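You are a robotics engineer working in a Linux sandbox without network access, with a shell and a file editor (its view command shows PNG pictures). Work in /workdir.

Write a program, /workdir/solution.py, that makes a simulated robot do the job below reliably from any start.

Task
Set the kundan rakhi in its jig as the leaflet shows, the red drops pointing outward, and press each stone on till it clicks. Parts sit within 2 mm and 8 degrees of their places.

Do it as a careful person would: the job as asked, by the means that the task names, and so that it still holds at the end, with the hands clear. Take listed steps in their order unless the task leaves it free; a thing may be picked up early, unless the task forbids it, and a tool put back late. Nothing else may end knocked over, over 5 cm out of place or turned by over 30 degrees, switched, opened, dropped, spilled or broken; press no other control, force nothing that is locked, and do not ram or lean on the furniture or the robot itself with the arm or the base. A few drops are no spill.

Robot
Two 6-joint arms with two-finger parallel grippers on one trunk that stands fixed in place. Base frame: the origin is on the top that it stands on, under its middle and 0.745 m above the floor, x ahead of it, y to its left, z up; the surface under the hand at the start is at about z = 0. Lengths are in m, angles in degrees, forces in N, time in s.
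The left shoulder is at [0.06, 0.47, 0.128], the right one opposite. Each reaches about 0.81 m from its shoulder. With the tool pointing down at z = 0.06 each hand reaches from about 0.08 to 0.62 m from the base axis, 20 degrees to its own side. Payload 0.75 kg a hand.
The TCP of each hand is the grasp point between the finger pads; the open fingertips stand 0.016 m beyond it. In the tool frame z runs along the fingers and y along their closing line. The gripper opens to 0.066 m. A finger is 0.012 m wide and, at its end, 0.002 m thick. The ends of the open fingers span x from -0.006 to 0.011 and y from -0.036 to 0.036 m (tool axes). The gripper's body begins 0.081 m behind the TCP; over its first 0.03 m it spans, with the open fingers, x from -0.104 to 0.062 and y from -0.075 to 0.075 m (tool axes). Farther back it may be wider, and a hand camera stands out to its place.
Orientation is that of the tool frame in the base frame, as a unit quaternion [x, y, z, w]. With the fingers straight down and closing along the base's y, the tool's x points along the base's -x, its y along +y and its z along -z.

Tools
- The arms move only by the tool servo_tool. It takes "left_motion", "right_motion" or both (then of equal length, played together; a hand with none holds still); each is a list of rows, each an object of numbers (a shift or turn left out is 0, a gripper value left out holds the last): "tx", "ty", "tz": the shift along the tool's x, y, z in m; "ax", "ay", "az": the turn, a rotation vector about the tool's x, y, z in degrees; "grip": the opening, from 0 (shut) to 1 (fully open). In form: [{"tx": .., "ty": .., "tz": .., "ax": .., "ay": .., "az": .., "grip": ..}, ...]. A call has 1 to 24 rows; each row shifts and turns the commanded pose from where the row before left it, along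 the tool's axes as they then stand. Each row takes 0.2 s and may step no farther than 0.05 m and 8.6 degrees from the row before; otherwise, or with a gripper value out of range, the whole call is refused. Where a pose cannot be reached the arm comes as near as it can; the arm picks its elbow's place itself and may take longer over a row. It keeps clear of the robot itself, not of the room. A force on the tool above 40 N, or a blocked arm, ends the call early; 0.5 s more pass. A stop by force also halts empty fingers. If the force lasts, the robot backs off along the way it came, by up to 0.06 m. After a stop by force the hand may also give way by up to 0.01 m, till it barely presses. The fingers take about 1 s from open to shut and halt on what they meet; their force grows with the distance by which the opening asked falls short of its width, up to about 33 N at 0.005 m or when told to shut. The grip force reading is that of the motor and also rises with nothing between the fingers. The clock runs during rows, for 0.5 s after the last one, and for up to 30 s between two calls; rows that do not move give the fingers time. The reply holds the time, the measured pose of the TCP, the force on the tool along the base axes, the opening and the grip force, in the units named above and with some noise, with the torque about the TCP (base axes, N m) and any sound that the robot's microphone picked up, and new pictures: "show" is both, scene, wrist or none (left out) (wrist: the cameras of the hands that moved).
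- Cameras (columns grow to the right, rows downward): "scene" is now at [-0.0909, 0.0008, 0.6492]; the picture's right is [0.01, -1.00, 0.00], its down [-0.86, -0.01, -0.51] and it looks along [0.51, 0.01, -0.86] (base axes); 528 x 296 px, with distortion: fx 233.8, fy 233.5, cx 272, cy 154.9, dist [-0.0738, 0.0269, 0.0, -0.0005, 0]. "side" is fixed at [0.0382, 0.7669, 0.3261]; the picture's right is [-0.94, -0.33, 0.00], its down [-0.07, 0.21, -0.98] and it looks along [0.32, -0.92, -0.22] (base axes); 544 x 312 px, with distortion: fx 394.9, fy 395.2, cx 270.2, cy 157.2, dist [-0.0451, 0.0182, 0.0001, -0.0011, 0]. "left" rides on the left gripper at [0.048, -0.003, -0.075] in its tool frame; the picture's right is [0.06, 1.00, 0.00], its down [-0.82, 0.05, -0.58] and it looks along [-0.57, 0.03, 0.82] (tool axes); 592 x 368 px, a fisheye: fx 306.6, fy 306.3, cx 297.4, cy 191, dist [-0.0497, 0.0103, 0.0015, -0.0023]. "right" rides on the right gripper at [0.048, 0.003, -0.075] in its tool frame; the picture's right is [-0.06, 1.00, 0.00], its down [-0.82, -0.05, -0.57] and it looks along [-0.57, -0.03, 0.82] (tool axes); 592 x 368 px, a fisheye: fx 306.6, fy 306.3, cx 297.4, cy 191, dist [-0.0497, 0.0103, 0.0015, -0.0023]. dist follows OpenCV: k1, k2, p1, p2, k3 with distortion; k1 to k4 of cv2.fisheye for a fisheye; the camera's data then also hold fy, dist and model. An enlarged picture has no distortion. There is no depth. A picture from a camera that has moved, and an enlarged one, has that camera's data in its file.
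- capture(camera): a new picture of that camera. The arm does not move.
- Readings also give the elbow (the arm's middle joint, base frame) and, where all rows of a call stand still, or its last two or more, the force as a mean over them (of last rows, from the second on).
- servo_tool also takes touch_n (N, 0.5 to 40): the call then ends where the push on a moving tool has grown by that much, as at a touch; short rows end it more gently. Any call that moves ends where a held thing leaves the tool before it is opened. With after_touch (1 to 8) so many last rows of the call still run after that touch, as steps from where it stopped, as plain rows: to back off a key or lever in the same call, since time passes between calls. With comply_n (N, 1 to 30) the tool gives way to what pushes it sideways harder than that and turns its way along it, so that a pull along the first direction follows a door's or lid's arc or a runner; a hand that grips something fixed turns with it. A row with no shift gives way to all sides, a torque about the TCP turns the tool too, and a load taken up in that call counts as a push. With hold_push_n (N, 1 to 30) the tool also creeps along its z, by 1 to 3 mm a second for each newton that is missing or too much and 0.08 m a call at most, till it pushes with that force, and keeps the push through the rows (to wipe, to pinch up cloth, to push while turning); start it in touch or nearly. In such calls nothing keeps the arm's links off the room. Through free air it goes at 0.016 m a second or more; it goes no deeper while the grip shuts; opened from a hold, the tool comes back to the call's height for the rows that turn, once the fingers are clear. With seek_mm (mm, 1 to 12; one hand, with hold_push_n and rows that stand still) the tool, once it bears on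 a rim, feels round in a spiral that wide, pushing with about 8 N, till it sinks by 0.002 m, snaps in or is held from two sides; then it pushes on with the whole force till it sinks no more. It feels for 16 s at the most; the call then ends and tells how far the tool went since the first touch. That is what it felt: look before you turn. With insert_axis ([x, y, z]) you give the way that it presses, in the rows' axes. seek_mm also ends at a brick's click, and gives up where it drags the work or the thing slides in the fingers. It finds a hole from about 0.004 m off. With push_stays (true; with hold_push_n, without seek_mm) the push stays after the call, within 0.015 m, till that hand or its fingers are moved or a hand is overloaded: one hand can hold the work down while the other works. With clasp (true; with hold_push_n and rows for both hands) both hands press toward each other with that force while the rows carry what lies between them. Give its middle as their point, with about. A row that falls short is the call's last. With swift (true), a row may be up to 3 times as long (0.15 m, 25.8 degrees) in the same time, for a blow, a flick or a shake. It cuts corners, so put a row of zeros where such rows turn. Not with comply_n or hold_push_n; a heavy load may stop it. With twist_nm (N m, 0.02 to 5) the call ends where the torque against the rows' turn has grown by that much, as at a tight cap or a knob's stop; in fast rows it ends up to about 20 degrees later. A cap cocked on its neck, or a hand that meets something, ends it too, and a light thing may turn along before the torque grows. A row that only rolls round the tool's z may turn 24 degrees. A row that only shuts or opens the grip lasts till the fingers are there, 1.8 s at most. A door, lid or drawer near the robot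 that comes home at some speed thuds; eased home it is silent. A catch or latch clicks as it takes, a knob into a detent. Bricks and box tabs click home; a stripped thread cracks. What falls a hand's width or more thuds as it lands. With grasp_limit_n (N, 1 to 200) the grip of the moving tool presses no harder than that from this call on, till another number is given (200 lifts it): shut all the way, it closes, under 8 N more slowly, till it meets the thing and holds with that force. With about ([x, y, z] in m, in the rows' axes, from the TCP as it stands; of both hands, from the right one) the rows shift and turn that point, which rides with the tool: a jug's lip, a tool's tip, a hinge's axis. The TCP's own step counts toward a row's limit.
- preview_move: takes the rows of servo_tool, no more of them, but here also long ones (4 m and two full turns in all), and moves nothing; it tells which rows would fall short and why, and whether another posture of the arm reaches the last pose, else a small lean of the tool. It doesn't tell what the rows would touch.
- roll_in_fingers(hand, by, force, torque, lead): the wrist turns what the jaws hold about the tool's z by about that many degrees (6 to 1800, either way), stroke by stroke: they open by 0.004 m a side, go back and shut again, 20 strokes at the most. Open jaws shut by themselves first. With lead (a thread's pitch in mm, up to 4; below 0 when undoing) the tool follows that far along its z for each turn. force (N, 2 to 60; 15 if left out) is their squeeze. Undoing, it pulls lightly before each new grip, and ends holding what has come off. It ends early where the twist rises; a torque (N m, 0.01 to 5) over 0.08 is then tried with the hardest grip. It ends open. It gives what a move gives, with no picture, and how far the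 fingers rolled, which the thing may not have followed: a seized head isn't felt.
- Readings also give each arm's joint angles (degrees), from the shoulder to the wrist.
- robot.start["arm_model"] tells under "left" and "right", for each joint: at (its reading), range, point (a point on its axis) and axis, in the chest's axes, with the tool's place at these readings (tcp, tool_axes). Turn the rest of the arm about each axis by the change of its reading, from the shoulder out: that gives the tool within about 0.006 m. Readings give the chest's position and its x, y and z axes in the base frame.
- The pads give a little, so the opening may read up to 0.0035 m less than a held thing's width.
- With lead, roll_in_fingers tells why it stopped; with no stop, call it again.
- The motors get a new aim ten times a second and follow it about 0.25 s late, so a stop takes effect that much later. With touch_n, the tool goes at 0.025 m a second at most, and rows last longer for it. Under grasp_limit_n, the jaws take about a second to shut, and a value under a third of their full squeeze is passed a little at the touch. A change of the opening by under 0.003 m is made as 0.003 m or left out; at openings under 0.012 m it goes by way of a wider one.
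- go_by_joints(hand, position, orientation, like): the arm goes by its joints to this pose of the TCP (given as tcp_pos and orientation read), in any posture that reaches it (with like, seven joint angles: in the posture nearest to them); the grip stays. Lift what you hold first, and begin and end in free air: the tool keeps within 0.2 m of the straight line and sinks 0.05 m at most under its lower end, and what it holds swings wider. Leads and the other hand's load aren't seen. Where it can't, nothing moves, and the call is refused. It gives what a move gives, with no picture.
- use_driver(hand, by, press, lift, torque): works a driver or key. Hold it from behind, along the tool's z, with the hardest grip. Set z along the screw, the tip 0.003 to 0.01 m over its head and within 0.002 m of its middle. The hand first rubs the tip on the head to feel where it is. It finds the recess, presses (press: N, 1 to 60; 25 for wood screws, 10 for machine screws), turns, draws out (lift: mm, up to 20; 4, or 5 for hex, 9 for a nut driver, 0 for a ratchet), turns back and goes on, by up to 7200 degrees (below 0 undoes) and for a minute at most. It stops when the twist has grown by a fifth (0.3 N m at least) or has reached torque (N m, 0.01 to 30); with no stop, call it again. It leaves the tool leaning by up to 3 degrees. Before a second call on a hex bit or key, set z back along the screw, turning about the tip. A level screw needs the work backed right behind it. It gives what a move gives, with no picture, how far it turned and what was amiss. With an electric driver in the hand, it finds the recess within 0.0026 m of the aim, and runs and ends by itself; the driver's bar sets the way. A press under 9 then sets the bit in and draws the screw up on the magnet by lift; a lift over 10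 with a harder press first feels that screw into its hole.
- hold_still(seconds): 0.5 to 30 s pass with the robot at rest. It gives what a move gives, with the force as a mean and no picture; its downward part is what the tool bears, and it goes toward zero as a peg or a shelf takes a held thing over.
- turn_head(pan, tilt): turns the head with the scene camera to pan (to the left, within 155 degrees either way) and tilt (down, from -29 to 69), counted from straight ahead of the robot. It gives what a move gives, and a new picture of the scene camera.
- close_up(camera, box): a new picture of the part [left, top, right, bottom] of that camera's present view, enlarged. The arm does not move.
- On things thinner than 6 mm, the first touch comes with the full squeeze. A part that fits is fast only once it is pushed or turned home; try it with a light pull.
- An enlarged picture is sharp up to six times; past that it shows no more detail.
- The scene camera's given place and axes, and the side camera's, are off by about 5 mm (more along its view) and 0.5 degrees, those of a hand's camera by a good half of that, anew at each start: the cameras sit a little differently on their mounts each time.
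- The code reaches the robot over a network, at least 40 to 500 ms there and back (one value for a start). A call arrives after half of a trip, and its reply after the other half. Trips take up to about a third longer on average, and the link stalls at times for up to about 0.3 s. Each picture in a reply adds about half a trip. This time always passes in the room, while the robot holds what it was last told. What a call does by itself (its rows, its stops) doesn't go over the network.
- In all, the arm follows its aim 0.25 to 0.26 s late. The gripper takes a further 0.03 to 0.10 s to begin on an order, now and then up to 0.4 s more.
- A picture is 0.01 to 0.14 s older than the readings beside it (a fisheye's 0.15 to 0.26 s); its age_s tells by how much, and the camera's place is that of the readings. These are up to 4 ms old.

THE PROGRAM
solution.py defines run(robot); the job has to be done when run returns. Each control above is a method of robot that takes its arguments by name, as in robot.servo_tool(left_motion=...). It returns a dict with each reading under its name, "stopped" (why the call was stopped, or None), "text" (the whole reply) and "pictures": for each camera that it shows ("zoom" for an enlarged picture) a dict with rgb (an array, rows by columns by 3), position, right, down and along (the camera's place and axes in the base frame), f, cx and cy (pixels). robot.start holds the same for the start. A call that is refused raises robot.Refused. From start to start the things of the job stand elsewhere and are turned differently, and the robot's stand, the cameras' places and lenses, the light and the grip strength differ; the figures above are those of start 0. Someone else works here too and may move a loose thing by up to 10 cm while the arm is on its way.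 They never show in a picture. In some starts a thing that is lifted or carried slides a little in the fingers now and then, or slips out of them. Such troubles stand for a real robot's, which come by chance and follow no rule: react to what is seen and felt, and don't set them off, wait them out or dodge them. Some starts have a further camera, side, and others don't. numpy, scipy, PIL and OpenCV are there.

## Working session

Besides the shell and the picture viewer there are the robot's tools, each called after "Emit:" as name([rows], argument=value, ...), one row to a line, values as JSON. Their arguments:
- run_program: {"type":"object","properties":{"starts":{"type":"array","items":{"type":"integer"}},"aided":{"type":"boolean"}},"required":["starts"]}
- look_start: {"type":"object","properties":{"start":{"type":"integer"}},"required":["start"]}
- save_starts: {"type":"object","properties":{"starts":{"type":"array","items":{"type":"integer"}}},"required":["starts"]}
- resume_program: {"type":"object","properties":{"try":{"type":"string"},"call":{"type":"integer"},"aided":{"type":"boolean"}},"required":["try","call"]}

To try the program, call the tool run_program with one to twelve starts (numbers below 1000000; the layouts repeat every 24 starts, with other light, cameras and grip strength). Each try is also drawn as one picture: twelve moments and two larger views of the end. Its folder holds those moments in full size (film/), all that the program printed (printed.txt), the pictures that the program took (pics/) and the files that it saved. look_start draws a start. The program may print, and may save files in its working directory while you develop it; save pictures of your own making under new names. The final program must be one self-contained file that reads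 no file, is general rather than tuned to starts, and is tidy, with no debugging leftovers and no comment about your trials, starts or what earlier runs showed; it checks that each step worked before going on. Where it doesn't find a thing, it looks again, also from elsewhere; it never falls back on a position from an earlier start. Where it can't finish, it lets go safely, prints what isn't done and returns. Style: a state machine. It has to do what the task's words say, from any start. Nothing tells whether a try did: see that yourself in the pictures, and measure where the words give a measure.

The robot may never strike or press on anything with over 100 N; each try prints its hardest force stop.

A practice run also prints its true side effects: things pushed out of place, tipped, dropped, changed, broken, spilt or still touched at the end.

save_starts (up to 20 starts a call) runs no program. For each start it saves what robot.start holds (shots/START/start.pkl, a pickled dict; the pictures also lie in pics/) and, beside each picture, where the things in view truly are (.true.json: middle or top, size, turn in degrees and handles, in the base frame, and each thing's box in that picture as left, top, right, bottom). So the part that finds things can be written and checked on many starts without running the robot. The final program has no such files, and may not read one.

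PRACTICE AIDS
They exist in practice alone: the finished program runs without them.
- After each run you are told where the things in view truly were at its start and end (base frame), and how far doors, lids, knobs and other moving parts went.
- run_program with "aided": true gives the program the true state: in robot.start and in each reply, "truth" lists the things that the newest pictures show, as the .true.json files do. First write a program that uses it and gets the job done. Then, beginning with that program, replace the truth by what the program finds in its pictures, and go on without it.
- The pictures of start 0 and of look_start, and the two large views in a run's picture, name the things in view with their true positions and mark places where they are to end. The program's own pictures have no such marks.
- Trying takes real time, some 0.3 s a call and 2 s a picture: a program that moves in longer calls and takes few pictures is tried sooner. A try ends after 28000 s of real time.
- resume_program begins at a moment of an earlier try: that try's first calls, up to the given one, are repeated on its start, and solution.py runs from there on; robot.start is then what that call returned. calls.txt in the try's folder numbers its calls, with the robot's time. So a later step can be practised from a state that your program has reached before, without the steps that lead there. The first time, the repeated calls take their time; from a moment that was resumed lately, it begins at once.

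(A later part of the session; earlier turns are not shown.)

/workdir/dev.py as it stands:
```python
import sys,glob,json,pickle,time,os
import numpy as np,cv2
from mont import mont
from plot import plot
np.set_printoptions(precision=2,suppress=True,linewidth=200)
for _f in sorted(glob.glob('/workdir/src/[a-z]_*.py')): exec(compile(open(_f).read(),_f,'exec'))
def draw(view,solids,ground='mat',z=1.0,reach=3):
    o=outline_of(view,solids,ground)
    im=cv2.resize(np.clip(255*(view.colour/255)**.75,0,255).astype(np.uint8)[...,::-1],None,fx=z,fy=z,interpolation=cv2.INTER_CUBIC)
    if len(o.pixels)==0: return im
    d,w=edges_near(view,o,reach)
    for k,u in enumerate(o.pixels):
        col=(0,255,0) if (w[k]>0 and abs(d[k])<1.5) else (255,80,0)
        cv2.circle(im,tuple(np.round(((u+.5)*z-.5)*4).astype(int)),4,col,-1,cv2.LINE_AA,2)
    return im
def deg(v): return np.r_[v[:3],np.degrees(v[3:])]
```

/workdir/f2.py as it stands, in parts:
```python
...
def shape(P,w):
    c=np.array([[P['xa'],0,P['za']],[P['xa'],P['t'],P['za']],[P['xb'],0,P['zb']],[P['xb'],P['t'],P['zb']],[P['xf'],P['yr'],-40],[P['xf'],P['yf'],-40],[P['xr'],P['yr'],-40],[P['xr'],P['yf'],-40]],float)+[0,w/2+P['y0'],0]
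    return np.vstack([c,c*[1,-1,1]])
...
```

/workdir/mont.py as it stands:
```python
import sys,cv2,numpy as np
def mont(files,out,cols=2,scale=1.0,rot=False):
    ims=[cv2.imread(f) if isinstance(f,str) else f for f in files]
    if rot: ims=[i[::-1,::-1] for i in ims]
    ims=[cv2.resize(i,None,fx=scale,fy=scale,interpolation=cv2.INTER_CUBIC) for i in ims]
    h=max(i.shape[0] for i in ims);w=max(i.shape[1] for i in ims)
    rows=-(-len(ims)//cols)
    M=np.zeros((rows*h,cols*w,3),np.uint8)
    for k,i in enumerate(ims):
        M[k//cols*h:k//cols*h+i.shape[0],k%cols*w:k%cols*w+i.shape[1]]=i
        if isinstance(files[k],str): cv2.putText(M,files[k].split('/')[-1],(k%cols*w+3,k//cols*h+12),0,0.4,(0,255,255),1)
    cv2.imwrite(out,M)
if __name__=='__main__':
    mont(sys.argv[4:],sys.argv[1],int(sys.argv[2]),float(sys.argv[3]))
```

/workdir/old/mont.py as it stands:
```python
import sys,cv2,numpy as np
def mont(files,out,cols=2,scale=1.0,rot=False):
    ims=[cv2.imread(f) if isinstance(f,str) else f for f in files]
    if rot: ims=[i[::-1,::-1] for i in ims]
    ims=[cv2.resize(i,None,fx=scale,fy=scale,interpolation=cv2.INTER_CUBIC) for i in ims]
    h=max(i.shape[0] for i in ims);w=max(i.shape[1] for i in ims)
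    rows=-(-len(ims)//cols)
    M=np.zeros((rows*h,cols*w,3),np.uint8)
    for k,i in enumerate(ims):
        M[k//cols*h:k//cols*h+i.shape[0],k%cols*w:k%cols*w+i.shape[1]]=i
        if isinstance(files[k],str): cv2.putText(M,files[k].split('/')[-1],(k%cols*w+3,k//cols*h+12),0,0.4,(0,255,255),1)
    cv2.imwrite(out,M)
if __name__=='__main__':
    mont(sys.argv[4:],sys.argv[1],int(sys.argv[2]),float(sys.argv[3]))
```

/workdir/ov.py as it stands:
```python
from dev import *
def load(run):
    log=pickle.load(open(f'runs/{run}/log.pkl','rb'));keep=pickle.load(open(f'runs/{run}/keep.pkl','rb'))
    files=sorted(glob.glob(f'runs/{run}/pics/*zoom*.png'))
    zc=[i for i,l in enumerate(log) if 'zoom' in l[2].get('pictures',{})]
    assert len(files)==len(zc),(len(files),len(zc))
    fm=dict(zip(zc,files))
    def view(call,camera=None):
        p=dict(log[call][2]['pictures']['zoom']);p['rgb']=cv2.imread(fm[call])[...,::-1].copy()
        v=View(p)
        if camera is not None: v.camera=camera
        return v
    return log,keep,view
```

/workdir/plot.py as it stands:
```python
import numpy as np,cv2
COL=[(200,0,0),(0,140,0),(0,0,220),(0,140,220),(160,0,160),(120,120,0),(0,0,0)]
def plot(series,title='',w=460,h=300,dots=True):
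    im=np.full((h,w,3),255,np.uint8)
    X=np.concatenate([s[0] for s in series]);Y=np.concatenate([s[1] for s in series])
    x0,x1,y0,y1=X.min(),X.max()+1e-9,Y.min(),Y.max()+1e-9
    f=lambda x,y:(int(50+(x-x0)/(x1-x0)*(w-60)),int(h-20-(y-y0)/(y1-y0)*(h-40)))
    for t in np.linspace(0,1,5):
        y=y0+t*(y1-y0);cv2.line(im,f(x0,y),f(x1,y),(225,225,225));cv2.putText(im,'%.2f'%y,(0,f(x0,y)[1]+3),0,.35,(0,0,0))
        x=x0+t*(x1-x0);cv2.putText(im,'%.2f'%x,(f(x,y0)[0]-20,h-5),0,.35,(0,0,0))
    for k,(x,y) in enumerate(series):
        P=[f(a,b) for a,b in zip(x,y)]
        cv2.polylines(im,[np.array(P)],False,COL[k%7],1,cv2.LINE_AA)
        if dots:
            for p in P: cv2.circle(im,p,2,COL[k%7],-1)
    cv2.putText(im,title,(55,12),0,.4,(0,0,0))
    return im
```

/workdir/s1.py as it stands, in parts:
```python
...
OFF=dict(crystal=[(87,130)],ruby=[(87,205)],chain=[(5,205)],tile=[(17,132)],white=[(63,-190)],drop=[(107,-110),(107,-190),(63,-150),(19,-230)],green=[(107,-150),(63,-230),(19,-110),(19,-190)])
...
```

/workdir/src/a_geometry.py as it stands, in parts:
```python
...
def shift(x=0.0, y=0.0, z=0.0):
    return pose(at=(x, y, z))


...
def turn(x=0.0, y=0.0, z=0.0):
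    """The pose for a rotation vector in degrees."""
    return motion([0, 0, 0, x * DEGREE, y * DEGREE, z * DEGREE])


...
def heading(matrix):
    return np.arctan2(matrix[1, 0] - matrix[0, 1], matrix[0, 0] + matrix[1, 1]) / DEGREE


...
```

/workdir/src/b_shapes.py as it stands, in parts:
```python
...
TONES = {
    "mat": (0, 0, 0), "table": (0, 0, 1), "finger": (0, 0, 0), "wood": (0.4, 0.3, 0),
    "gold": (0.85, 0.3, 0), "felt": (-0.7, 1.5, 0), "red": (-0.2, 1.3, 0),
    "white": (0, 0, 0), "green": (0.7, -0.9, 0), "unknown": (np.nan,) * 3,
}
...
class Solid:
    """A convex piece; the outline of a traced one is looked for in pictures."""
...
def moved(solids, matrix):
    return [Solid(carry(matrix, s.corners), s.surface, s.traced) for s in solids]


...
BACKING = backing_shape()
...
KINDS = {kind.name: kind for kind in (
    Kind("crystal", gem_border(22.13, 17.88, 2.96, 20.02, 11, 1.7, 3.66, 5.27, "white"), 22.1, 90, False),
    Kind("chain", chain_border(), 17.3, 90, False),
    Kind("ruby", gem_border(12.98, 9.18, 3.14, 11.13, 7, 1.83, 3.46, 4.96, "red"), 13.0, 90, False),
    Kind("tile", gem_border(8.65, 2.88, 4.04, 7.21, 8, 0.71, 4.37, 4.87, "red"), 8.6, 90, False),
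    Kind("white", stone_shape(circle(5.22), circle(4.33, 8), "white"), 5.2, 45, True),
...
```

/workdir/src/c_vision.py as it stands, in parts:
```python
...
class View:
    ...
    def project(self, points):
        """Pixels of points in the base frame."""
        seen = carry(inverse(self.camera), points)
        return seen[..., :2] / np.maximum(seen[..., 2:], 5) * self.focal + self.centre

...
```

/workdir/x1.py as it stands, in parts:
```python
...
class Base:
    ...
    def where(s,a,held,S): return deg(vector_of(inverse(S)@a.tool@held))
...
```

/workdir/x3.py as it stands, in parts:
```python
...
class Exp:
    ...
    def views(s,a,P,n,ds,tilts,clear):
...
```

View /workdir/pics/m.png

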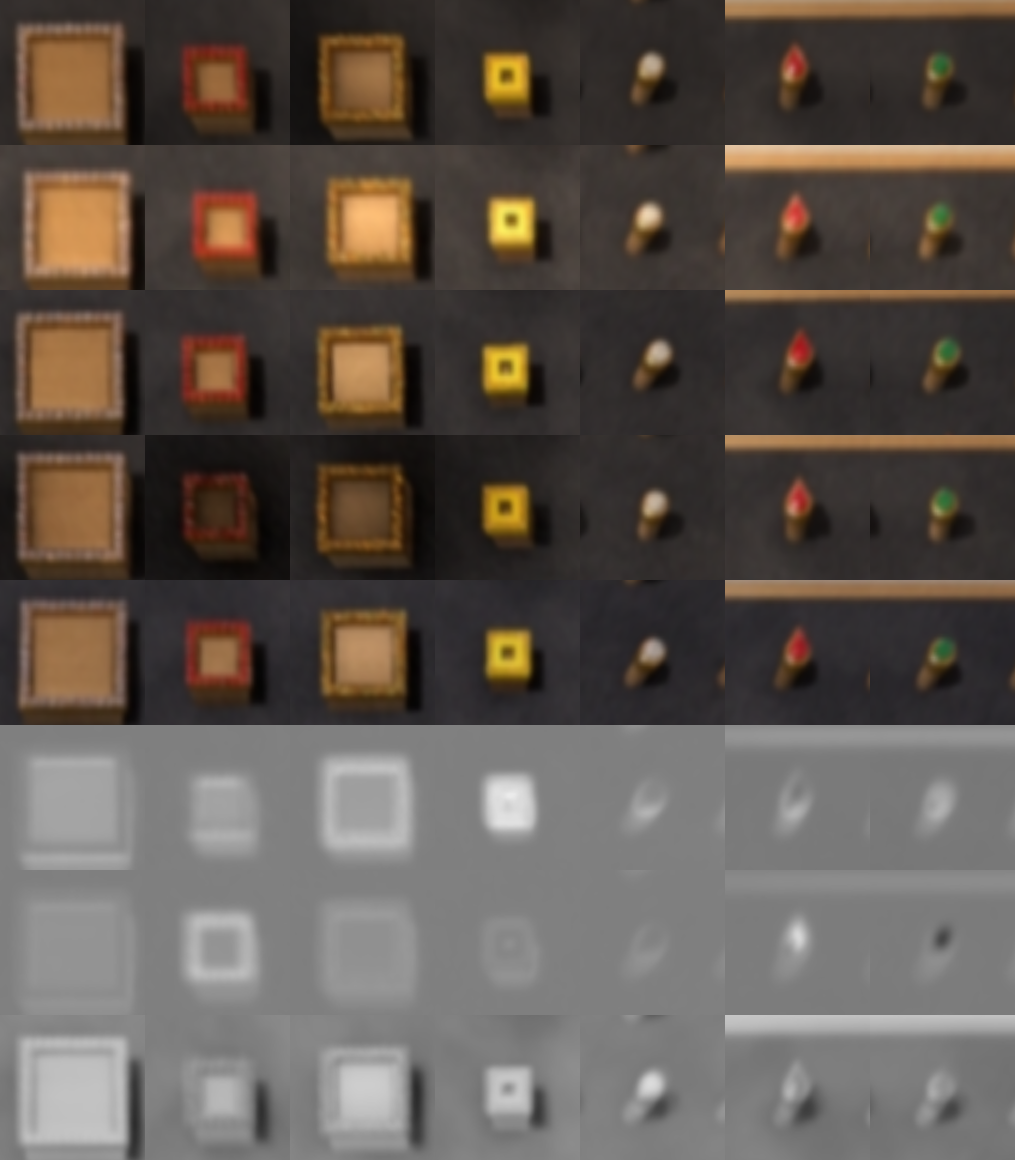

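```bash
cd /workdir && python3 - <<'EOF'
import re
s=open('src/b_shapes.py').read()
s=s.replace('''    "mat": (0, 0, 0), "table": (0, 0, 1), "finger": (0, 0, 0), "wood": (0.4, 0.3, 0),
    "gold": (0.85, 0.3, 0), "felt": (-0.7, 1.5, 0), "red": (-0.2, 1.3, 0),
    "white": (0, 0, 0), "green": (0.7, -0.9, 0), "unknown": (np.nan,) * 3,''','''    "mat": (0, 0, 0), "table": (0, 0, 1), "finger": (0, 0, 0), "wood": (0.4, 0.3, 0.8),
    "gold": (0.85, 0.3, 0.5), "felt": (-0.7, 1.5, 0.5), "red": (-0.2, 1.3, 0.3),
    "white": (0, 0, 1), "green": (0.7, -0.9, 0.3), "unknown": (np.nan,) * 3,''')
open('src/b_shapes.py','w').write(s)
EOF
cat > src/e_survey.py <<'EOF'


# --------------------------------------------------------------------- survey

class Chart:
    """The tones of a level around a point as seen from straight above, put together from views."""

    def __init__(self, views, middle, reach, step):
        across = np.arange(-reach, reach, step)
        self.step = step
        self.points = np.dstack([*np.meshgrid(across, across), np.zeros((len(across),) * 2)]) + middle
        self.tone = np.zeros(self.points.shape, np.float32)
        self.margin = np.zeros(self.points.shape[:2])
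        for view in views:
            pixels = view.project(self.points).astype(np.float32)
            margin = np.minimum(pixels, view.size - 1 - pixels).min(2)
            better = margin > self.margin
            self.tone[better] = cv2.remap(view.tone, pixels, None, cv2.INTER_LINEAR)[better]
            self.margin[better] = margin[better]

    def likeness(self, shape, ground):
        """How well each place matches a shape with a strip of ground round it."""
        strip = int((4 + 0.2 * max(abs(s.corners[:, :2]).max() for s in shape)) / self.step)
        half = int(max(abs(s.corners[:, :2]).max() for s in shape) / self.step) + strip + 1

        def draw(image, corners, value):
            hull = cv2.convexHull(np.round((corners[:, :2] / self.step + half) * 16).astype(np.int32))
            return cv2.fillConvexPoly(image, hull, value, cv2.LINE_8, 4)

        whole = draw(np.zeros((2 * half + 1,) * 2, np.uint8), np.vstack([s.corners for s in shape]), 1)
        around = (whole == 0) & (cv2.distanceTransform(1 - whole, cv2.DIST_L2, 3) <= strip)
        model = np.where(around[..., None], TONES[ground], np.nan).astype(np.float32)
        for solid in sorted(shape, key=lambda s: s.corners[:, 2].max()):
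            draw(model, solid.corners, TONES[solid.surface])
        weight = np.isfinite(model[..., 0]).astype(np.float32)
        weight /= weight.sum()
        model = np.nan_to_num(model - np.nanmean(model, (0, 1)))
        common = sum(cv2.filter2D(self.tone[..., k], -1, model[..., k] * weight) for k in range(3))
        own = (cv2.filter2D(self.tone ** 2, -1, weight) - cv2.filter2D(self.tone, -1, weight) ** 2).sum(2)
        seen = cv2.filter2D((self.margin > 0).astype(np.float32), -1, weight) > 0.99
        return seen * common / np.sqrt(((model ** 2).sum(2) * weight).sum() * (own + 0.03))

    def spots(self, shape, headings, count, ground="mat"):
        """The likeliest poses of a shape, the best first, each with its likeness."""
        maps = np.array([self.likeness(moved(shape, turn(z=angle)), ground) for angle in headings])
        best, found = maps.max(0), []
        for _ in range(count):
            at = np.unravel_index(best.argmax(), best.shape)
            found.append((best[at], shift(*self.points[at]) @ turn(z=headings[maps[:, at[0], at[1]].argmax()])))
            best[np.linalg.norm(self.points - self.points[at], axis=2) < 12] = 0
        return found
EOF
cat > s2.py <<'EOF'
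from ov import *
from s1 import OFF
for r in sorted(glob.glob('runs/014_*')):
    log,keep,view=load(r[5:]);B=np.array([t['centre'] for t in log[0][2]['truth'] if t['name']=='rakhi backing'][0])*1e3
    zc=[i for i,l in enumerate(log) if 'zoom' in l[2].get('pictures',{})]
    t0=time.time()
    sp=Chart([view(zc[0])],(350,0,27),600,3).spots(BACKING,[0],3)
    print(r,'B',sp[0][1][:2,3]-B[:2],[round(float(s[0]),2) for s in sp],round(time.time()-t0,1))
    ch=Chart([view(c) for c in zc[1:]],sp[0][1][:3,3]-[0,0,1],330,1)
    b=ch.spots(BACKING,[0],1)[0];B=b[1][:3,3]
    out=[]
    for k,ps in OFF.items():
        kind=KINDS[k];hs=np.arange(0,kind.period,30 if kind.is_stone else 15) if kind.period>45 else [0]
        sp=ch.spots(kind.shape,hs,len(ps)+2)
        d=[min(np.linalg.norm(s[1][:2,3]-B[:2]-p) for p in ps) for s in sp]
        out.append('%s %s|%.2f(%.1f,%s)'%(k,'%.2f'%sp[len(ps)-1][0],sp[len(ps)][0],max(d[:len(ps)]),max(abs(round(heading(s[1]))) for s in sp[:len(ps)])))
    print('   ',round(float(b[0]),2),' '.join(out),round(time.time()-t0,1))
EOF
python3 s2.py
```

```text
runs/014_start10 B [-1.  3.] [0.79, 0.65, 0.64] 0.1
    0.88 crystal 0.53|0.39(3.2,0) ruby 0.54|0.31(4.1,0) chain 0.62|0.39(5.0,0) tile 0.37|0.33(4.1,75) white 0.65|0.54(1.4,0) drop 0.52|0.47(3.0,150) green 0.54|0.53(111.4,0) 5.6
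runs/014_start11 B [-4. -7.] [0.78, 0.64, 0.64] 0.1
    0.85 crystal 0.53|0.33(3.6,0) ruby 0.49|0.31(5.0,0) chain 0.56|0.41(5.0,0) tile 0.39|0.32(197.8,45) white 0.63|0.55(1.0,0) drop 0.53|0.49(3.0,150) green 0.50|0.50(243.3,0) 5.2
runs/014_start19 B [10. -2.] [0.8, 0.64, 0.64] 0.1
    0.88 crystal 0.54|0.31(2.2,0) ruby 0.49|0.32(3.6,0) chain 0.59|0.41(5.1,0) tile 0.38|0.37(3.2,15) white 0.63|0.41(3.6,0) drop 0.57|0.49(5.8,0) green 0.53|0.53(108.5,0) 5.1
runs/014_start2 B [ 4. -2.] [0.8, 0.65, 0.64] 0.1
    0.88 crystal 0.58|0.36(1.0,0) ruby 0.48|0.32(1.4,0) chain 0.64|0.46(2.0,0) tile 0.43|0.34(1.0,15) white 0.64|0.54(1.4,0) drop 0.53|0.48(2.8,0) green 0.54|0.54(112.4,0) 5.2
runs/014_start20 B [4. 3.] [0.8, 0.65, 0.63] 0.1
    0.88 crystal 0.58|0.31(2.0,0) ruby 0.50|0.32(1.0,0) chain 0.60|0.40(2.2,0) tile 0.38|0.34(2.0,15) white 0.63|0.56(0.0,0) drop 0.55|0.49(2.2,150) green 0.53|0.53(229.5,0) 5.3
runs/014_start27 B [4. 7.] [0.79, 0.67, 0.65] 0.1
    0.88 crystal 0.59|0.37(2.2,0) ruby 0.48|0.31(3.2,0) chain 0.65|0.49(4.0,0) tile 0.43|0.33(2.0,15) white 0.65|0.55(2.2,0) drop 0.54|0.47(3.2,0) green 0.54|0.53(112.4,0) 5.4
runs/014_start37 B [ 8. -3.] [0.81, 0.64, 0.63] 0.1
    0.88 crystal 0.55|0.40(3.0,0) ruby 0.53|0.33(3.2,0) chain 0.60|0.38(3.2,0) tile 0.39|0.34(2.0,15) white 0.66|0.55(1.0,0) drop 0.61|0.48(1.4,0) green 0.56|0.56(108.4,0) 6.0
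runs/014_start4 B [0. 3.] [0.8, 0.63, 0.63] 0.1
    0.86 crystal 0.57|0.32(3.2,0) ruby 0.50|0.30(3.6,0) chain 0.62|0.40(2.8,0) tile 0.35|0.34(279.3,15) white 0.66|0.55(3.2,0) drop 0.56|0.46(2.2,0) green 0.55|0.55(107.6,0) 6.2
runs/014_start46 B [-3.  0.] [0.8, 0.66, 0.63] 0.1
    0.89 crystal 0.60|0.33(3.0,0) ruby 0.51|0.31(3.6,0) chain 0.64|0.42(2.8,0) tile 0.38|0.36(2.2,75) white 0.66|0.57(1.4,0) drop 0.55|0.48(1.0,150) green 0.55|0.55(107.7,0) 6.1
runs/014_start8 B [ 8. -6.] [0.79, 0.63, 0.63] 0.1
    0.88 crystal 0.50|0.43(11.0,0) ruby 0.52|0.32(3.2,0) chain 0.52|0.41(2.8,0) tile 0.38|0.34(2.8,15) white 0.64|0.56(1.4,0) drop 0.60|0.48(1.0,150) green 0.54|0.52(107.4,0) 6.2
```

```bash
cd /workdir && cat > src/e_survey.py <<'EOF'


# --------------------------------------------------------------------- survey

TONE_WEIGHTS = np.float32([1, 1.5, 0.5])


def pattern_of(shape, ground, step):
    """The tones of a shape and a strip of ground round it as seen from above, and where they are known."""
    fine = 5
    size = max(abs(s.corners[:, :2]).max() for s in shape)
    strip = 4 + 0.2 * size
    half = int((size + strip) / step) + 1

    def draw(image, corners, value):
        pixels = (corners[:, :2] / step + half + 0.5) * fine - 0.5
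        return cv2.fillConvexPoly(image, cv2.convexHull(np.round(pixels).astype(np.int32)), value)

    outside = draw(np.ones(((2 * half + 1) * fine,) * 2, np.uint8), np.vstack([s.corners for s in shape]), 0)
    around = (outside > 0) & (cv2.distanceTransform(outside, cv2.DIST_L2, 3) < strip * fine / step)
    tones = np.where(around[..., None], TONES[ground], np.nan).astype(np.float32)
    for solid in sorted(shape, key=lambda s: s.corners[:, 2].max()):
        draw(tones, solid.corners, TONES[solid.surface])
    known = np.isfinite(tones[..., :1]).astype(np.float32)
    soft = cv2.GaussianBlur(np.dstack([np.nan_to_num(tones), known]), (0, 0), fine)[2::fine, 2::fine]
    return soft[..., :3] / np.maximum(soft[..., 3:], 1e-3), known[2::fine, 2::fine, 0]


class Chart:
    """The tones of a level around a point as seen from straight above, put together from views."""

    def __init__(self, views, middle, reach, step):
        across = np.arange(-reach, reach, step)
        self.step = step
        self.points = np.dstack([*np.meshgrid(across, across), np.zeros((len(across),) * 2)]) + middle
        self.tone = np.zeros(self.points.shape, np.float32)
        self.margin = np.zeros(self.points.shape[:2])
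        for view in views:
            pixels = view.project(self.points).astype(np.float32)
            margin = np.minimum(pixels, view.size - 1 - pixels).min(2)
            better = margin > self.margin
            self.tone[better] = cv2.remap(view.tone, pixels, None, cv2.INTER_LINEAR)[better] * TONE_WEIGHTS
            self.margin[better] = margin[better]

    def likeness(self, shape, ground):
        """How well each place matches a shape, up to 1."""
        tones, known = pattern_of(shape, ground, self.step)
        weight = known / known.sum()
        tones = (tones - np.tensordot(weight, tones)) * TONE_WEIGHTS
        common = sum(cv2.filter2D(self.tone[..., k], -1, tones[..., k] * weight) for k in range(3))
        own = (cv2.filter2D(self.tone ** 2, -1, weight) - cv2.filter2D(self.tone, -1, weight) ** 2).sum(2)
        seen = cv2.filter2D((self.margin > 0).astype(np.float32), -1, weight) > 0.99
        return seen * 2 * common / (np.tensordot(weight, tones ** 2).sum() + own)

    def spots(self, shape, headings, count, ground="mat"):
        """The likeliest poses of a shape, the best first, each with its likeness."""
        maps = np.array([self.likeness(moved(shape, turn(z=angle)), ground) for angle in headings])
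        best, found = maps.max(0), []
        for _ in range(count):
            at = np.unravel_index(best.argmax(), best.shape)
            found.append((best[at], shift(*self.points[at]) @ turn(z=headings[maps[:, at[0], at[1]].argmax()])))
            best[np.linalg.norm(self.points - self.points[at], axis=2) < 12] = 0
        return found
EOF
sed -i "s/out.append('%s %s|%.2f(%.1f,%s)'%(k,'%.2f'%sp\[len(ps)-1\]\[0\],sp\[len(ps)\]\[0\],/out.append('%s %s|%.2f@%s(%.1f,%s)'%(k,'%.2f'%sp[len(ps)-1][0],sp[len(ps)][0],(sp[len(ps)][1][:2,3]-B[:2]).astype(int).tolist(),/" s2.py; python3 s2.py
```

```text
runs/014_start10 B [-1.  0.] [0.93, 0.81, 0.79] 0.1
    0.96 crystal 0.61|0.57@[79, 130](116.4,0) ruby 0.78|0.55@[52, 329](4.1,0) chain 0.76|0.56@[85, 132](6.1,0) tile 0.62|0.55@[104, -108](200.4,45) white 0.55|0.41@[-103, -258](1.0,0) drop 0.74|0.64@[-84, -159](4.1,180) green 0.76|0.75@[65, -230](111.4,0) 6.4
runs/014_start11 B [-4. -7.] [0.9, 0.78, 0.78] 0.1
    0.92 crystal 0.58|0.50@[0, 206](7.3,0) ruby 0.74|0.53@[232, 126](5.0,0) chain 0.73|0.55@[53, 330](5.7,0) tile 0.75|0.55@[103, -107](198.8,45) white 0.53|0.41@[239, -115](3.2,0) drop 0.73|0.66@[-83, -155](2.2,0) green 0.73|0.72@[20, -109](244.2,0) 6.2
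runs/014_start19 B [10. -2.] [0.94, 0.8, 0.8] 0.1
    0.96 crystal 0.59|0.51@[-1, 209](4.1,0) ruby 0.76|0.50@[216, 117](3.2,0) chain 0.77|0.56@[87, 133](5.0,0) tile 0.76|0.56@[13, 133](200.4,45) white 0.53|0.39@[-107, 156](2.8,0) drop 0.82|0.67@[-83, -158](7.2,180) green 0.77|0.75@[112, -152](108.5,0) 6.3
runs/014_start2 B [ 7. -2.] [0.94, 0.81, 0.8] 0.1
    0.95 crystal 0.63|0.61@[84, 129](113.5,0) ruby 0.67|0.62@[57, 329](1.4,0) chain 0.79|0.55@[83, 204](3.2,0) tile 0.63|0.54@[105, -110](2.0,0) white 0.57|0.42@[-104, -261](1.0,0) drop 0.77|0.65@[-84, -160](2.8,0) green 0.77|0.75@[64, -232](112.4,0) 6.2
runs/014_start20 B [4. 3.] [0.93, 0.81, 0.8] 0.1
    0.96 crystal 0.63|0.50@[1, 208](4.0,0) ruby 0.75|0.51@[58, 330](2.0,0) chain 0.78|0.55@[87, 131](3.2,0) tile 0.66|0.57@[13, 131](202.2,45) white 0.52|0.45@[234, -137](2.2,0) drop 0.81|0.67@[-84, -155](2.2,180) green 0.75|0.75@[204, 58](107.5,0) 6.2
runs/014_start27 B [4. 4.] [0.93, 0.82, 0.81] 0.1
    0.96 crystal 0.64|0.64@[81, 130](115.0,0) ruby 0.67|0.61@[53, 329](4.1,0) chain 0.80|0.57@[80, 205](5.1,0) tile 0.64|0.56@[54, 329](4.0,0) white 0.58|0.43@[215, -36](1.0,0) drop 0.79|0.64@[-83, -160](3.2,150) green 0.76|0.73@[108, -149](112.5,0) 6.4
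runs/014_start37 B [ 8. -3.] [0.94, 0.79, 0.79] 0.1
    0.96 crystal 0.62|0.58@[0, 208](8.0,0) ruby 0.81|0.56@[55, 331](3.2,0) chain 0.77|0.55@[86, 130](4.1,0) tile 0.60|0.52@[60, -147](4.0,0) white 0.56|0.43@[233, -74](2.2,0) drop 0.83|0.66@[-84, -153](1.4,0) green 0.77|0.77@[107, -149](108.4,0) 6.4
runs/014_start4 B [0. 3.] [0.93, 0.8, 0.78] 0.1
    0.92 crystal 0.67|0.51@[1, 207](6.1,0) ruby 0.78|0.50@[58, 331](4.2,0) chain 0.81|0.53@[86, 130](4.2,0) tile 0.56|0.54@[103, -106](281.3,30) white 0.59|0.42@[208, -39](3.6,0) drop 0.80|0.63@[-82, -152](3.6,180) green 0.78|0.77@[63, -228](107.6,0) 5.9
runs/014_start46 B [-3.  0.] [0.94, 0.81, 0.81] 0.1
    0.96 crystal 0.68|0.51@[1, 207](5.1,0) ruby 0.79|0.56@[58, 329](3.6,0) chain 0.82|0.58@[85, 130](3.6,0) tile 0.61|0.56@[61, -147](201.4,45) white 0.60|0.45@[230, -2](2.8,0) drop 0.78|0.65@[-82, -154](3.0,180) green 0.78|0.76@[106, -149](107.7,0) 5.9
runs/014_start8 B [ 8. -6.] [0.93, 0.8, 0.79] 0.1
    0.96 crystal 0.61|0.61@[1, 207](9.2,0) ruby 0.81|0.56@[58, 330](3.6,0) chain 0.72|0.54@[87, 128](4.2,0) tile 0.60|0.51@[59, -147](2.2,0) white 0.54|0.45@[58, 144](3.6,0) drop 0.85|0.65@[-85, -153](1.4,180) green 0.76|0.75@[22, -21](107.4,0) 5.8
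```

```bash
cd /workdir && cat > src/e_survey.py <<'EOF'


# --------------------------------------------------------------------- survey

TONE_WEIGHTS = np.float32([1, 1.5, 0.6])


def pattern_of(shape, ground, step):
    """The tones of a shape and a strip of ground round it as seen from above, and where they are known."""
    fine = 5
    size = max(abs(s.corners[:, :2]).max() for s in shape)
    strip = 4 + 0.2 * size
    half = int((size + strip) / step) + 1

    def draw(image, corners, value):
        pixels = (corners[:, :2] / step + half + 0.5) * fine - 0.5
        return cv2.fillConvexPoly(image, cv2.convexHull(np.round(pixels).astype(np.int32)), value)

    outside = draw(np.ones(((2 * half + 1) * fine,) * 2, np.uint8), np.vstack([s.corners for s in shape]), 0)
    around = (outside > 0) & (cv2.distanceTransform(outside, cv2.DIST_L2, 3) < strip * fine / step)
    tones = np.where(around[..., None], TONES[ground], np.nan).astype(np.float32)
    for solid in sorted(shape, key=lambda s: s.corners[:, 2].max()):
        draw(tones, solid.corners, TONES[solid.surface])
    known = np.isfinite(tones[..., :1]).astype(np.float32)
    soft = cv2.GaussianBlur(np.dstack([np.nan_to_num(tones), known]), (0, 0), fine)[2::fine, 2::fine]
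    return soft[..., :3] / np.maximum(soft[..., 3:], 1e-3), known[2::fine, 2::fine, 0]


class Chart:
    """The tones of a level around a point as seen from straight above, put together from views."""

    def __init__(self, views, middle, reach, step):
        across = np.arange(-reach, reach, step)
        self.step = step
        self.points = np.dstack([*np.meshgrid(across, across), np.zeros((len(across),) * 2)]) + middle
        self.tone = np.zeros(self.points.shape, np.float32)
        self.margin = np.zeros(self.points.shape[:2])
        for view in views:
            pixels = view.project(self.points).astype(np.float32)
            margin = np.minimum(pixels, view.size - 1 - pixels).min(2)
            better = margin > self.margin
            self.tone[better] = cv2.remap(view.tone, pixels, None, cv2.INTER_LINEAR)[better]
            self.margin[better] = margin[better]
        seen = self.tone[self.margin > 0]
        mat = np.median(seen[seen[:, 2] < np.percentile(seen[:, 2], 25)], 0)
        self.tone = (self.tone - mat) * TONE_WEIGHTS

    def likeness(self, shape, ground):
        """How well each place matches a shape, up to 1."""
        tones, known = pattern_of(shape, ground, self.step)
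        weight = known / known.sum()
        tones = tones * TONE_WEIGHTS
        common = sum(cv2.filter2D(self.tone[..., k], -1, tones[..., k] * weight) for k in range(3))
        own = cv2.filter2D((self.tone ** 2).sum(2), -1, weight)
        seen = cv2.filter2D((self.margin > 0).astype(np.float32), -1, weight) > 0.99
        return seen * MEASURE(common, np.tensordot(weight, tones ** 2).sum(), own)

    def spots(self, shape, headings, count, ground="mat"):
        """The likeliest poses of a shape, the best first, each with its likeness."""
        maps = np.array([self.likeness(moved(shape, turn(z=angle)), ground) for angle in headings])
        best, found = maps.max(0), []
        for _ in range(count):
            at = np.unravel_index(best.argmax(), best.shape)
            found.append((best[at], shift(*self.points[at]) @ turn(z=headings[maps[:, at[0], at[1]].argmax()])))
            best[np.linalg.norm(self.points - self.points[at], axis=2) < 12] = 0
        return found
EOF
cat > s2.py <<'EOF'
from ov import *
import dev
from s1 import OFF
COL=dict(crystal='white',ruby='red',chain='gold',tile='gold',white='white',drop='red',green='green')
dev.MEASURE=[lambda c,m,o:2*c/(m+o),lambda c,m,o:c/np.sqrt(m*(o+.03))][int(sys.argv[1])]
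for r in sorted(glob.glob('runs/014_*')):
    log,keep,view=load(r[5:]);B=np.array([t['centre'] for t in log[0][2]['truth'] if t['name']=='rakhi backing'][0])*1e3
    zc=[i for i,l in enumerate(log) if 'zoom' in l[2].get('pictures',{})]
    t0=time.time()
    sp=Chart([view(zc[0])],(350,0,27),600,3).spots(BACKING,[0],3)
    print(r[9:],'B',sp[0][1][:2,3]-B[:2],[round(float(s[0]),2) for s in sp],end=' ')
    ch=Chart([view(c) for c in zc[1:]],sp[0][1][:3,3]-[0,0,1],330,1)
    b=ch.spots(BACKING,[0],1)[0];B=b[1][:3,3];ch.margin[np.linalg.norm(ch.points-B,axis=2)<50]=0
    out=[]
    for k,ps in OFF.items():
        kind=KINDS[k];hs=np.arange(0,kind.period,30 if kind.is_stone else 15) if kind.period>45 else [0]
        sp=ch.spots([Solid(s.corners,COL[k]) for s in kind.shape],hs,len(ps)+2)
        d=[min(np.linalg.norm(s[1][:2,3]-B[:2]-p) for p in ps) for s in sp]
        out.append('%s %s|%.2f@%s(%.1f,%s)'%(k,'%.2f'%sp[len(ps)-1][0],sp[len(ps)][0],(sp[len(ps)][1][:2,3]-B[:2]).astype(int).tolist(),max(d[:len(ps)]),max(abs(round(heading(s[1]))) for s in sp[:len(ps)])))
    print('   ',round(float(b[0]),2),' '.join(out),round(time.time()-t0,1))
EOF
python3 s2.py 0 > /tmp/a & python3 s2.py 1 >/tmp/b; wait; cat /tmp/a; echo; cat /tmp/b
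```

```text
start10 B [-1.  0.] [0.96, 0.91, 0.9]     0.97 crystal 0.54|0.53@[-5, 295](183.4,0) ruby 0.79|0.71@[236, 179](4.1,0) chain 0.75|0.67@[85, 132](5.0,0) tile 0.75|0.71@[241, -66](6.0,0) white 0.60|0.55@[5, 274](2.2,0) drop 0.74|0.73@[108, -109](126.0,90) green 0.63|0.31@[256, 190](3.2,0) 3.2
start11 B [-4. -7.] [0.94, 0.88, 0.88]     0.94 crystal 0.54|0.53@[51, 276](181.0,0) ruby 0.77|0.70@[232, 125](5.7,0) chain 0.78|0.68@[85, 129](5.7,0) tile 0.74|0.73@[11, 129](197.8,45) white 0.61|0.54@[-43, 329](1.4,0) drop 0.75|0.73@[107, -110](127.2,90) green 0.62|0.40@[255, 135](2.0,0) 3.2
start19 B [10. -2.] [0.97, 0.9, 0.9]     0.97 crystal 0.49|0.49@[153, -76](204.9,0) ruby 0.78|0.67@[216, 117](3.2,0) chain 0.79|0.68@[87, 133](5.0,0) tile 0.75|0.74@[54, 329](4.1,0) white 0.56|0.51@[29, 321](5.8,0) drop 0.80|0.75@[-83, -156](5.8,0) green 0.67|0.24@[230, 103](6.4,0) 3.2
start2 B [ 7. -2.] [0.97, 0.9, 0.9]     0.97 crystal 0.51|0.49@[153, 178](0.0,0) ruby 0.67|0.64@[211, 96](1.4,0) chain 0.72|0.64@[88, 131](2.0,0) tile 0.75|0.73@[-7, 215](2.0,0) white 0.63|0.55@[-90, 107](1.4,0) drop 0.75|0.74@[-84, -158](2.8,0) green 0.63|0.23@[234, 64](2.8,0) 3.2
start20 B [4. 3.] [0.97, 0.91, 0.9]     0.98 crystal 0.54|0.48@[216, -292](1.0,0) ruby 0.77|0.68@[211, -114](1.0,0) chain 0.80|0.67@[87, 131](3.2,0) tile 0.75|0.72@[13, 214](3.2,0) white 0.55|0.50@[193, -248](1.0,0) drop 0.80|0.74@[-84, -153](1.4,0) green 0.65|0.23@[226, 29](1.4,0) 3.2
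start27 B [4. 4.] [0.96, 0.91, 0.91]     0.97 crystal 0.49|0.49@[45, 279](315.0,0) ruby 0.69|0.68@[83, 206](137.1,15) chain 0.77|0.66@[86, 132](5.0,0) tile 0.75|0.75@[-10, 214](4.0,0) white 0.64|0.54@[147, 200](2.2,0) drop 0.77|0.72@[-83, -158](3.2,150) green 0.61|0.38@[246, 223](3.0,0) 3.2
start37 B [ 8. -3.] [0.97, 0.9, 0.9]     0.97 crystal 0.54|0.48@[152, -195](2.0,0) ruby 0.81|0.69@[229, 168](3.2,0) chain 0.81|0.66@[86, 130](4.1,0) tile 0.78|0.72@[-11, 213](4.0,0) white 0.58|0.52@[236, -201](1.4,0) drop 0.81|0.74@[-84, -151](1.4,0) green 0.69|0.28@[222, 92](1.4,0) 3.7
start4 B [0. 3.] [0.96, 0.89, 0.89]     0.94 crystal 0.53|0.52@[-69, -288](432.1,0) ruby 0.78|0.67@[187, -18](3.6,0) chain 0.83|0.68@[86, 130](4.2,0) tile 0.77|0.72@[-8, 211](5.1,0) white 0.58|0.53@[-95, -266](2.0,0) drop 0.78|0.70@[-81, -150](2.2,0) green 0.67|0.41@[230, 211](2.2,0) 3.6
start46 B [-3.  0.] [0.97, 0.9, 0.9]     0.98 crystal 0.62|0.51@[-68, -275](2.0,0) ruby 0.79|0.66@[208, 17](3.6,0) chain 0.84|0.68@[85, 130](3.6,0) tile 0.78|0.72@[-8, 212](3.2,0) white 0.63|0.53@[237, -126](1.0,0) drop 0.77|0.73@[-82, -152](1.0,0) green 0.64|0.38@[237, 249](1.0,0) 3.7
start8 B [ 8. -6.] [0.96, 0.9, 0.9]     0.97 crystal 0.52|0.52@[-58, 200](169.0,0) ruby 0.83|0.66@[220, 109](3.2,0) chain 0.74|0.63@[87, 128](4.2,0) tile 0.74|0.69@[14, 212](2.2,0) white 0.57|0.57@[-44, 212](445.1,0) drop 0.83|0.73@[-84, -151](1.0,0) green 0.66|0.23@[235, 95](0.0,0) 3.7

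start10 B [-1.  0.] [0.96, 0.91, 0.9]     0.97 crystal 0.62|0.61@[217, -151](302.9,0) ruby 0.79|0.70@[236, 179](4.1,0) chain 0.74|0.64@[85, 132](5.1,0) tile 0.81|0.71@[55, 329](6.0,0) white 0.63|0.62@[65, -189](126.5,0) drop 0.75|0.74@[-83, -157](2.2,0) green 0.63|0.30@[256, 190](3.2,0) 3.3
start11 B [-4. -7.] [0.96, 0.9, 0.9]     0.96 crystal 0.60|0.59@[196, 15](342.9,0) ruby 0.78|0.69@[232, 126](5.0,0) chain 0.75|0.64@[85, 130](5.0,0) tile 0.73|0.72@[-1, 330](6.3,0) white 0.62|0.60@[231, -219](126.3,0) drop 0.76|0.75@[107, -109](127.2,90) green 0.63|0.39@[255, 136](2.2,0) 3.2
start19 B [10. -2.] [0.97, 0.9, 0.9]     0.97 crystal 0.60|0.59@[202, 15](299.5,0) ruby 0.78|0.68@[216, 117](3.2,0) chain 0.78|0.65@[87, 132](5.0,0) tile 0.83|0.78@[54, 329](4.1,0) white 0.62|0.61@[202, -164](129.5,0) drop 0.80|0.75@[-83, -157](5.8,0) green 0.67|0.24@[230, 103](6.4,0) 3.2
start2 B [ 7. -2.] [0.97, 0.91, 0.9]     0.97 crystal 0.62|0.60@[205, -189](334.3,0) ruby 0.68|0.68@[212, 92](1.4,0) chain 0.73|0.62@[88, 131](2.0,0) tile 0.85|0.70@[-7, 215](3.0,0) white 0.65|0.63@[174, -203](1.4,0) drop 0.76|0.74@[-84, -158](2.8,0) green 0.63|0.24@[234, 64](2.8,0) 3.2
start20 B [4. 3.] [0.97, 0.91, 0.9]     0.97 crystal 0.59|0.59@[194, 158](355.8,0) ruby 0.78|0.68@[213, 46](1.0,0) chain 0.78|0.64@[87, 130](3.2,0) tile 0.83|0.74@[58, 330](3.2,0) white 0.61|0.60@[181, -126](124.5,0) drop 0.80|0.75@[-84, -153](1.4,0) green 0.64|0.24@[226, 30](1.4,0) 3.2
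start27 B [4. 4.] [0.96, 0.91, 0.91]     0.97 crystal 0.63|0.61@[191, -124](269.2,0) ruby 0.68|0.68@[191, 155](137.1,15) chain 0.76|0.63@[86, 132](5.1,0) tile 0.85|0.73@[-10, 214](4.0,0) white 0.65|0.63@[160, -139](2.2,0) drop 0.77|0.73@[-83, -159](3.2,150) green 0.61|0.38@[246, 223](3.0,0) 3.2
start37 B [ 8. -3.] [0.97, 0.9, 0.9]     0.97 crystal 0.60|0.60@[184, 216](299.3,0) ruby 0.81|0.68@[207, 106](3.2,0) chain 0.79|0.64@[86, 130](4.1,0) tile 0.84|0.70@[12, 213](4.0,0) white 0.62|0.61@[240, -183](119.9,0) drop 0.81|0.75@[-84, -152](1.4,0) green 0.68|0.29@[222, 92](1.4,0) 3.6
start4 B [0. 3.] [0.97, 0.9, 0.9]     0.96 crystal 0.60|0.59@[176, 92](259.8,0) ruby 0.79|0.67@[181, 156](3.6,0) chain 0.79|0.64@[86, 130](4.2,0) tile 0.75|0.70@[-8, 211](5.1,0) white 0.62|0.61@[159, -32](115.4,0) drop 0.79|0.72@[-81, -151](2.2,0) green 0.67|0.40@[230, 211](2.2,0) 3.6
start46 B [-3.  0.] [0.97, 0.9, 0.9]     0.97 crystal 0.61|0.59@[190, 127](241.8,0) ruby 0.80|0.67@[191, 191](3.6,0) chain 0.81|0.65@[85, 130](3.6,0) tile 0.81|0.72@[59, 329](3.2,0) white 0.63|0.62@[189, -97](1.0,0) drop 0.79|0.73@[-82, -153](1.0,0) green 0.64|0.39@[237, 249](1.0,0) 3.7
start8 B [ 8. -6.] [0.96, 0.9, 0.9]     0.97 crystal 0.60|0.60@[206, -144](141.5,0) ruby 0.81|0.68@[220, 110](3.2,0) chain 0.77|0.63@[87, 128](4.2,0) tile 0.84|0.70@[13, 211](2.8,0) white 0.62|0.60@[200, -164](128.5,0) drop 0.82|0.74@[-85, -152](1.0,0) green 0.66|0.25@[235, 95](1.0,0) 3.7
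```

```bash
cd /workdir && cat > src/e_survey.py <<'EOF'


# --------------------------------------------------------------------- survey

def disc_kernel(diameter):
    return cv2.getStructuringElement(cv2.MORPH_ELLIPSE, (int(diameter) | 1,) * 2)


@dataclass
class Patch:
    """Something that stands out from the mat in a chart."""
    points: np.ndarray
    tones: np.ndarray
    width: float

    def match(self, width, surface):
        """How unlike it is to a thing of a given width and surface, and where that thing's middle would be."""
        wanted = np.array(TONES[surface])
        alike = self.tones @ wanted / np.linalg.norm(wanted) / np.sqrt((self.tones ** 2).sum(1) + 0.03)
        best = np.percentile(alike, 90)
        doubt = ((self.width - width) / (1.5 + 0.05 * width)) ** 2 + (max(0.9 - best, 0) / 0.1) ** 2
        return doubt, np.average(self.points, 0, 1 / (1 + np.exp((best - 0.08 - alike) / 0.03)))


def patches_on(views, middle, reach, step):
    """What stands out from the mat within reach of a point, as if it lay at that point's height."""
    across = np.arange(-reach, reach, step)
    points = np.dstack([*np.meshgrid(across, across), np.zeros((len(across),) * 2)]) + middle
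    tones, margins = np.zeros(points.shape, np.float32), np.zeros(points.shape[:2])
    for view in views:
        pixels = view.project(points).astype(np.float32)
        margin = np.minimum(pixels, view.size - 1 - pixels).min(2)
        better = margin > margins
        tones[better] = cv2.remap(view.tone, pixels, None, cv2.INTER_LINEAR)[better]
        margins[better] = margin[better]
    seen = tones[margins > 0]
    tones[..., :2] -= np.median(seen[seen[:, 2] < np.percentile(seen[:, 2], 20), :2], 0)
    shadowless = cv2.morphologyEx(tones[..., 2], cv2.MORPH_CLOSE, disc_kernel(15 / step))
    tones[..., 2] -= cv2.morphologyEx(shadowless, cv2.MORPH_OPEN, np.ones((int(110 / step),) * 2))
    marked = (margins > 0) & ((np.linalg.norm(tones[..., :2], axis=2) > 0.3) | (tones[..., 2] > 0.6))
    return points,tones,marked
EOF
cat > s2.py <<'EOF'
from ov import *
ims=[]
for r in sorted(glob.glob('runs/014_*')):
    log,keep,view=load(r[5:]);B=np.array([t['centre'] for t in log[0][2]['truth'] if t['name']=='rakhi backing'][0])*1e3
    zc=[i for i,l in enumerate(log) if 'zoom' in l[2].get('pictures',{})]
    p,t,m=patches_on([view(c) for c in zc[1:]],B-[0,0,8],330,1)
    im=np.dstack([np.linalg.norm(t[...,:2],axis=2)>.25,t[...,2]>.45,np.clip(t[...,2],0,1)])*255
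    ims.append(im.astype(np.uint8).transpose(1,0,2)[::-1,::-1][130:470])
mont(ims,'pics/m.png',2,1)
EOF
python3 s2.py
```

```text
(no output)
```

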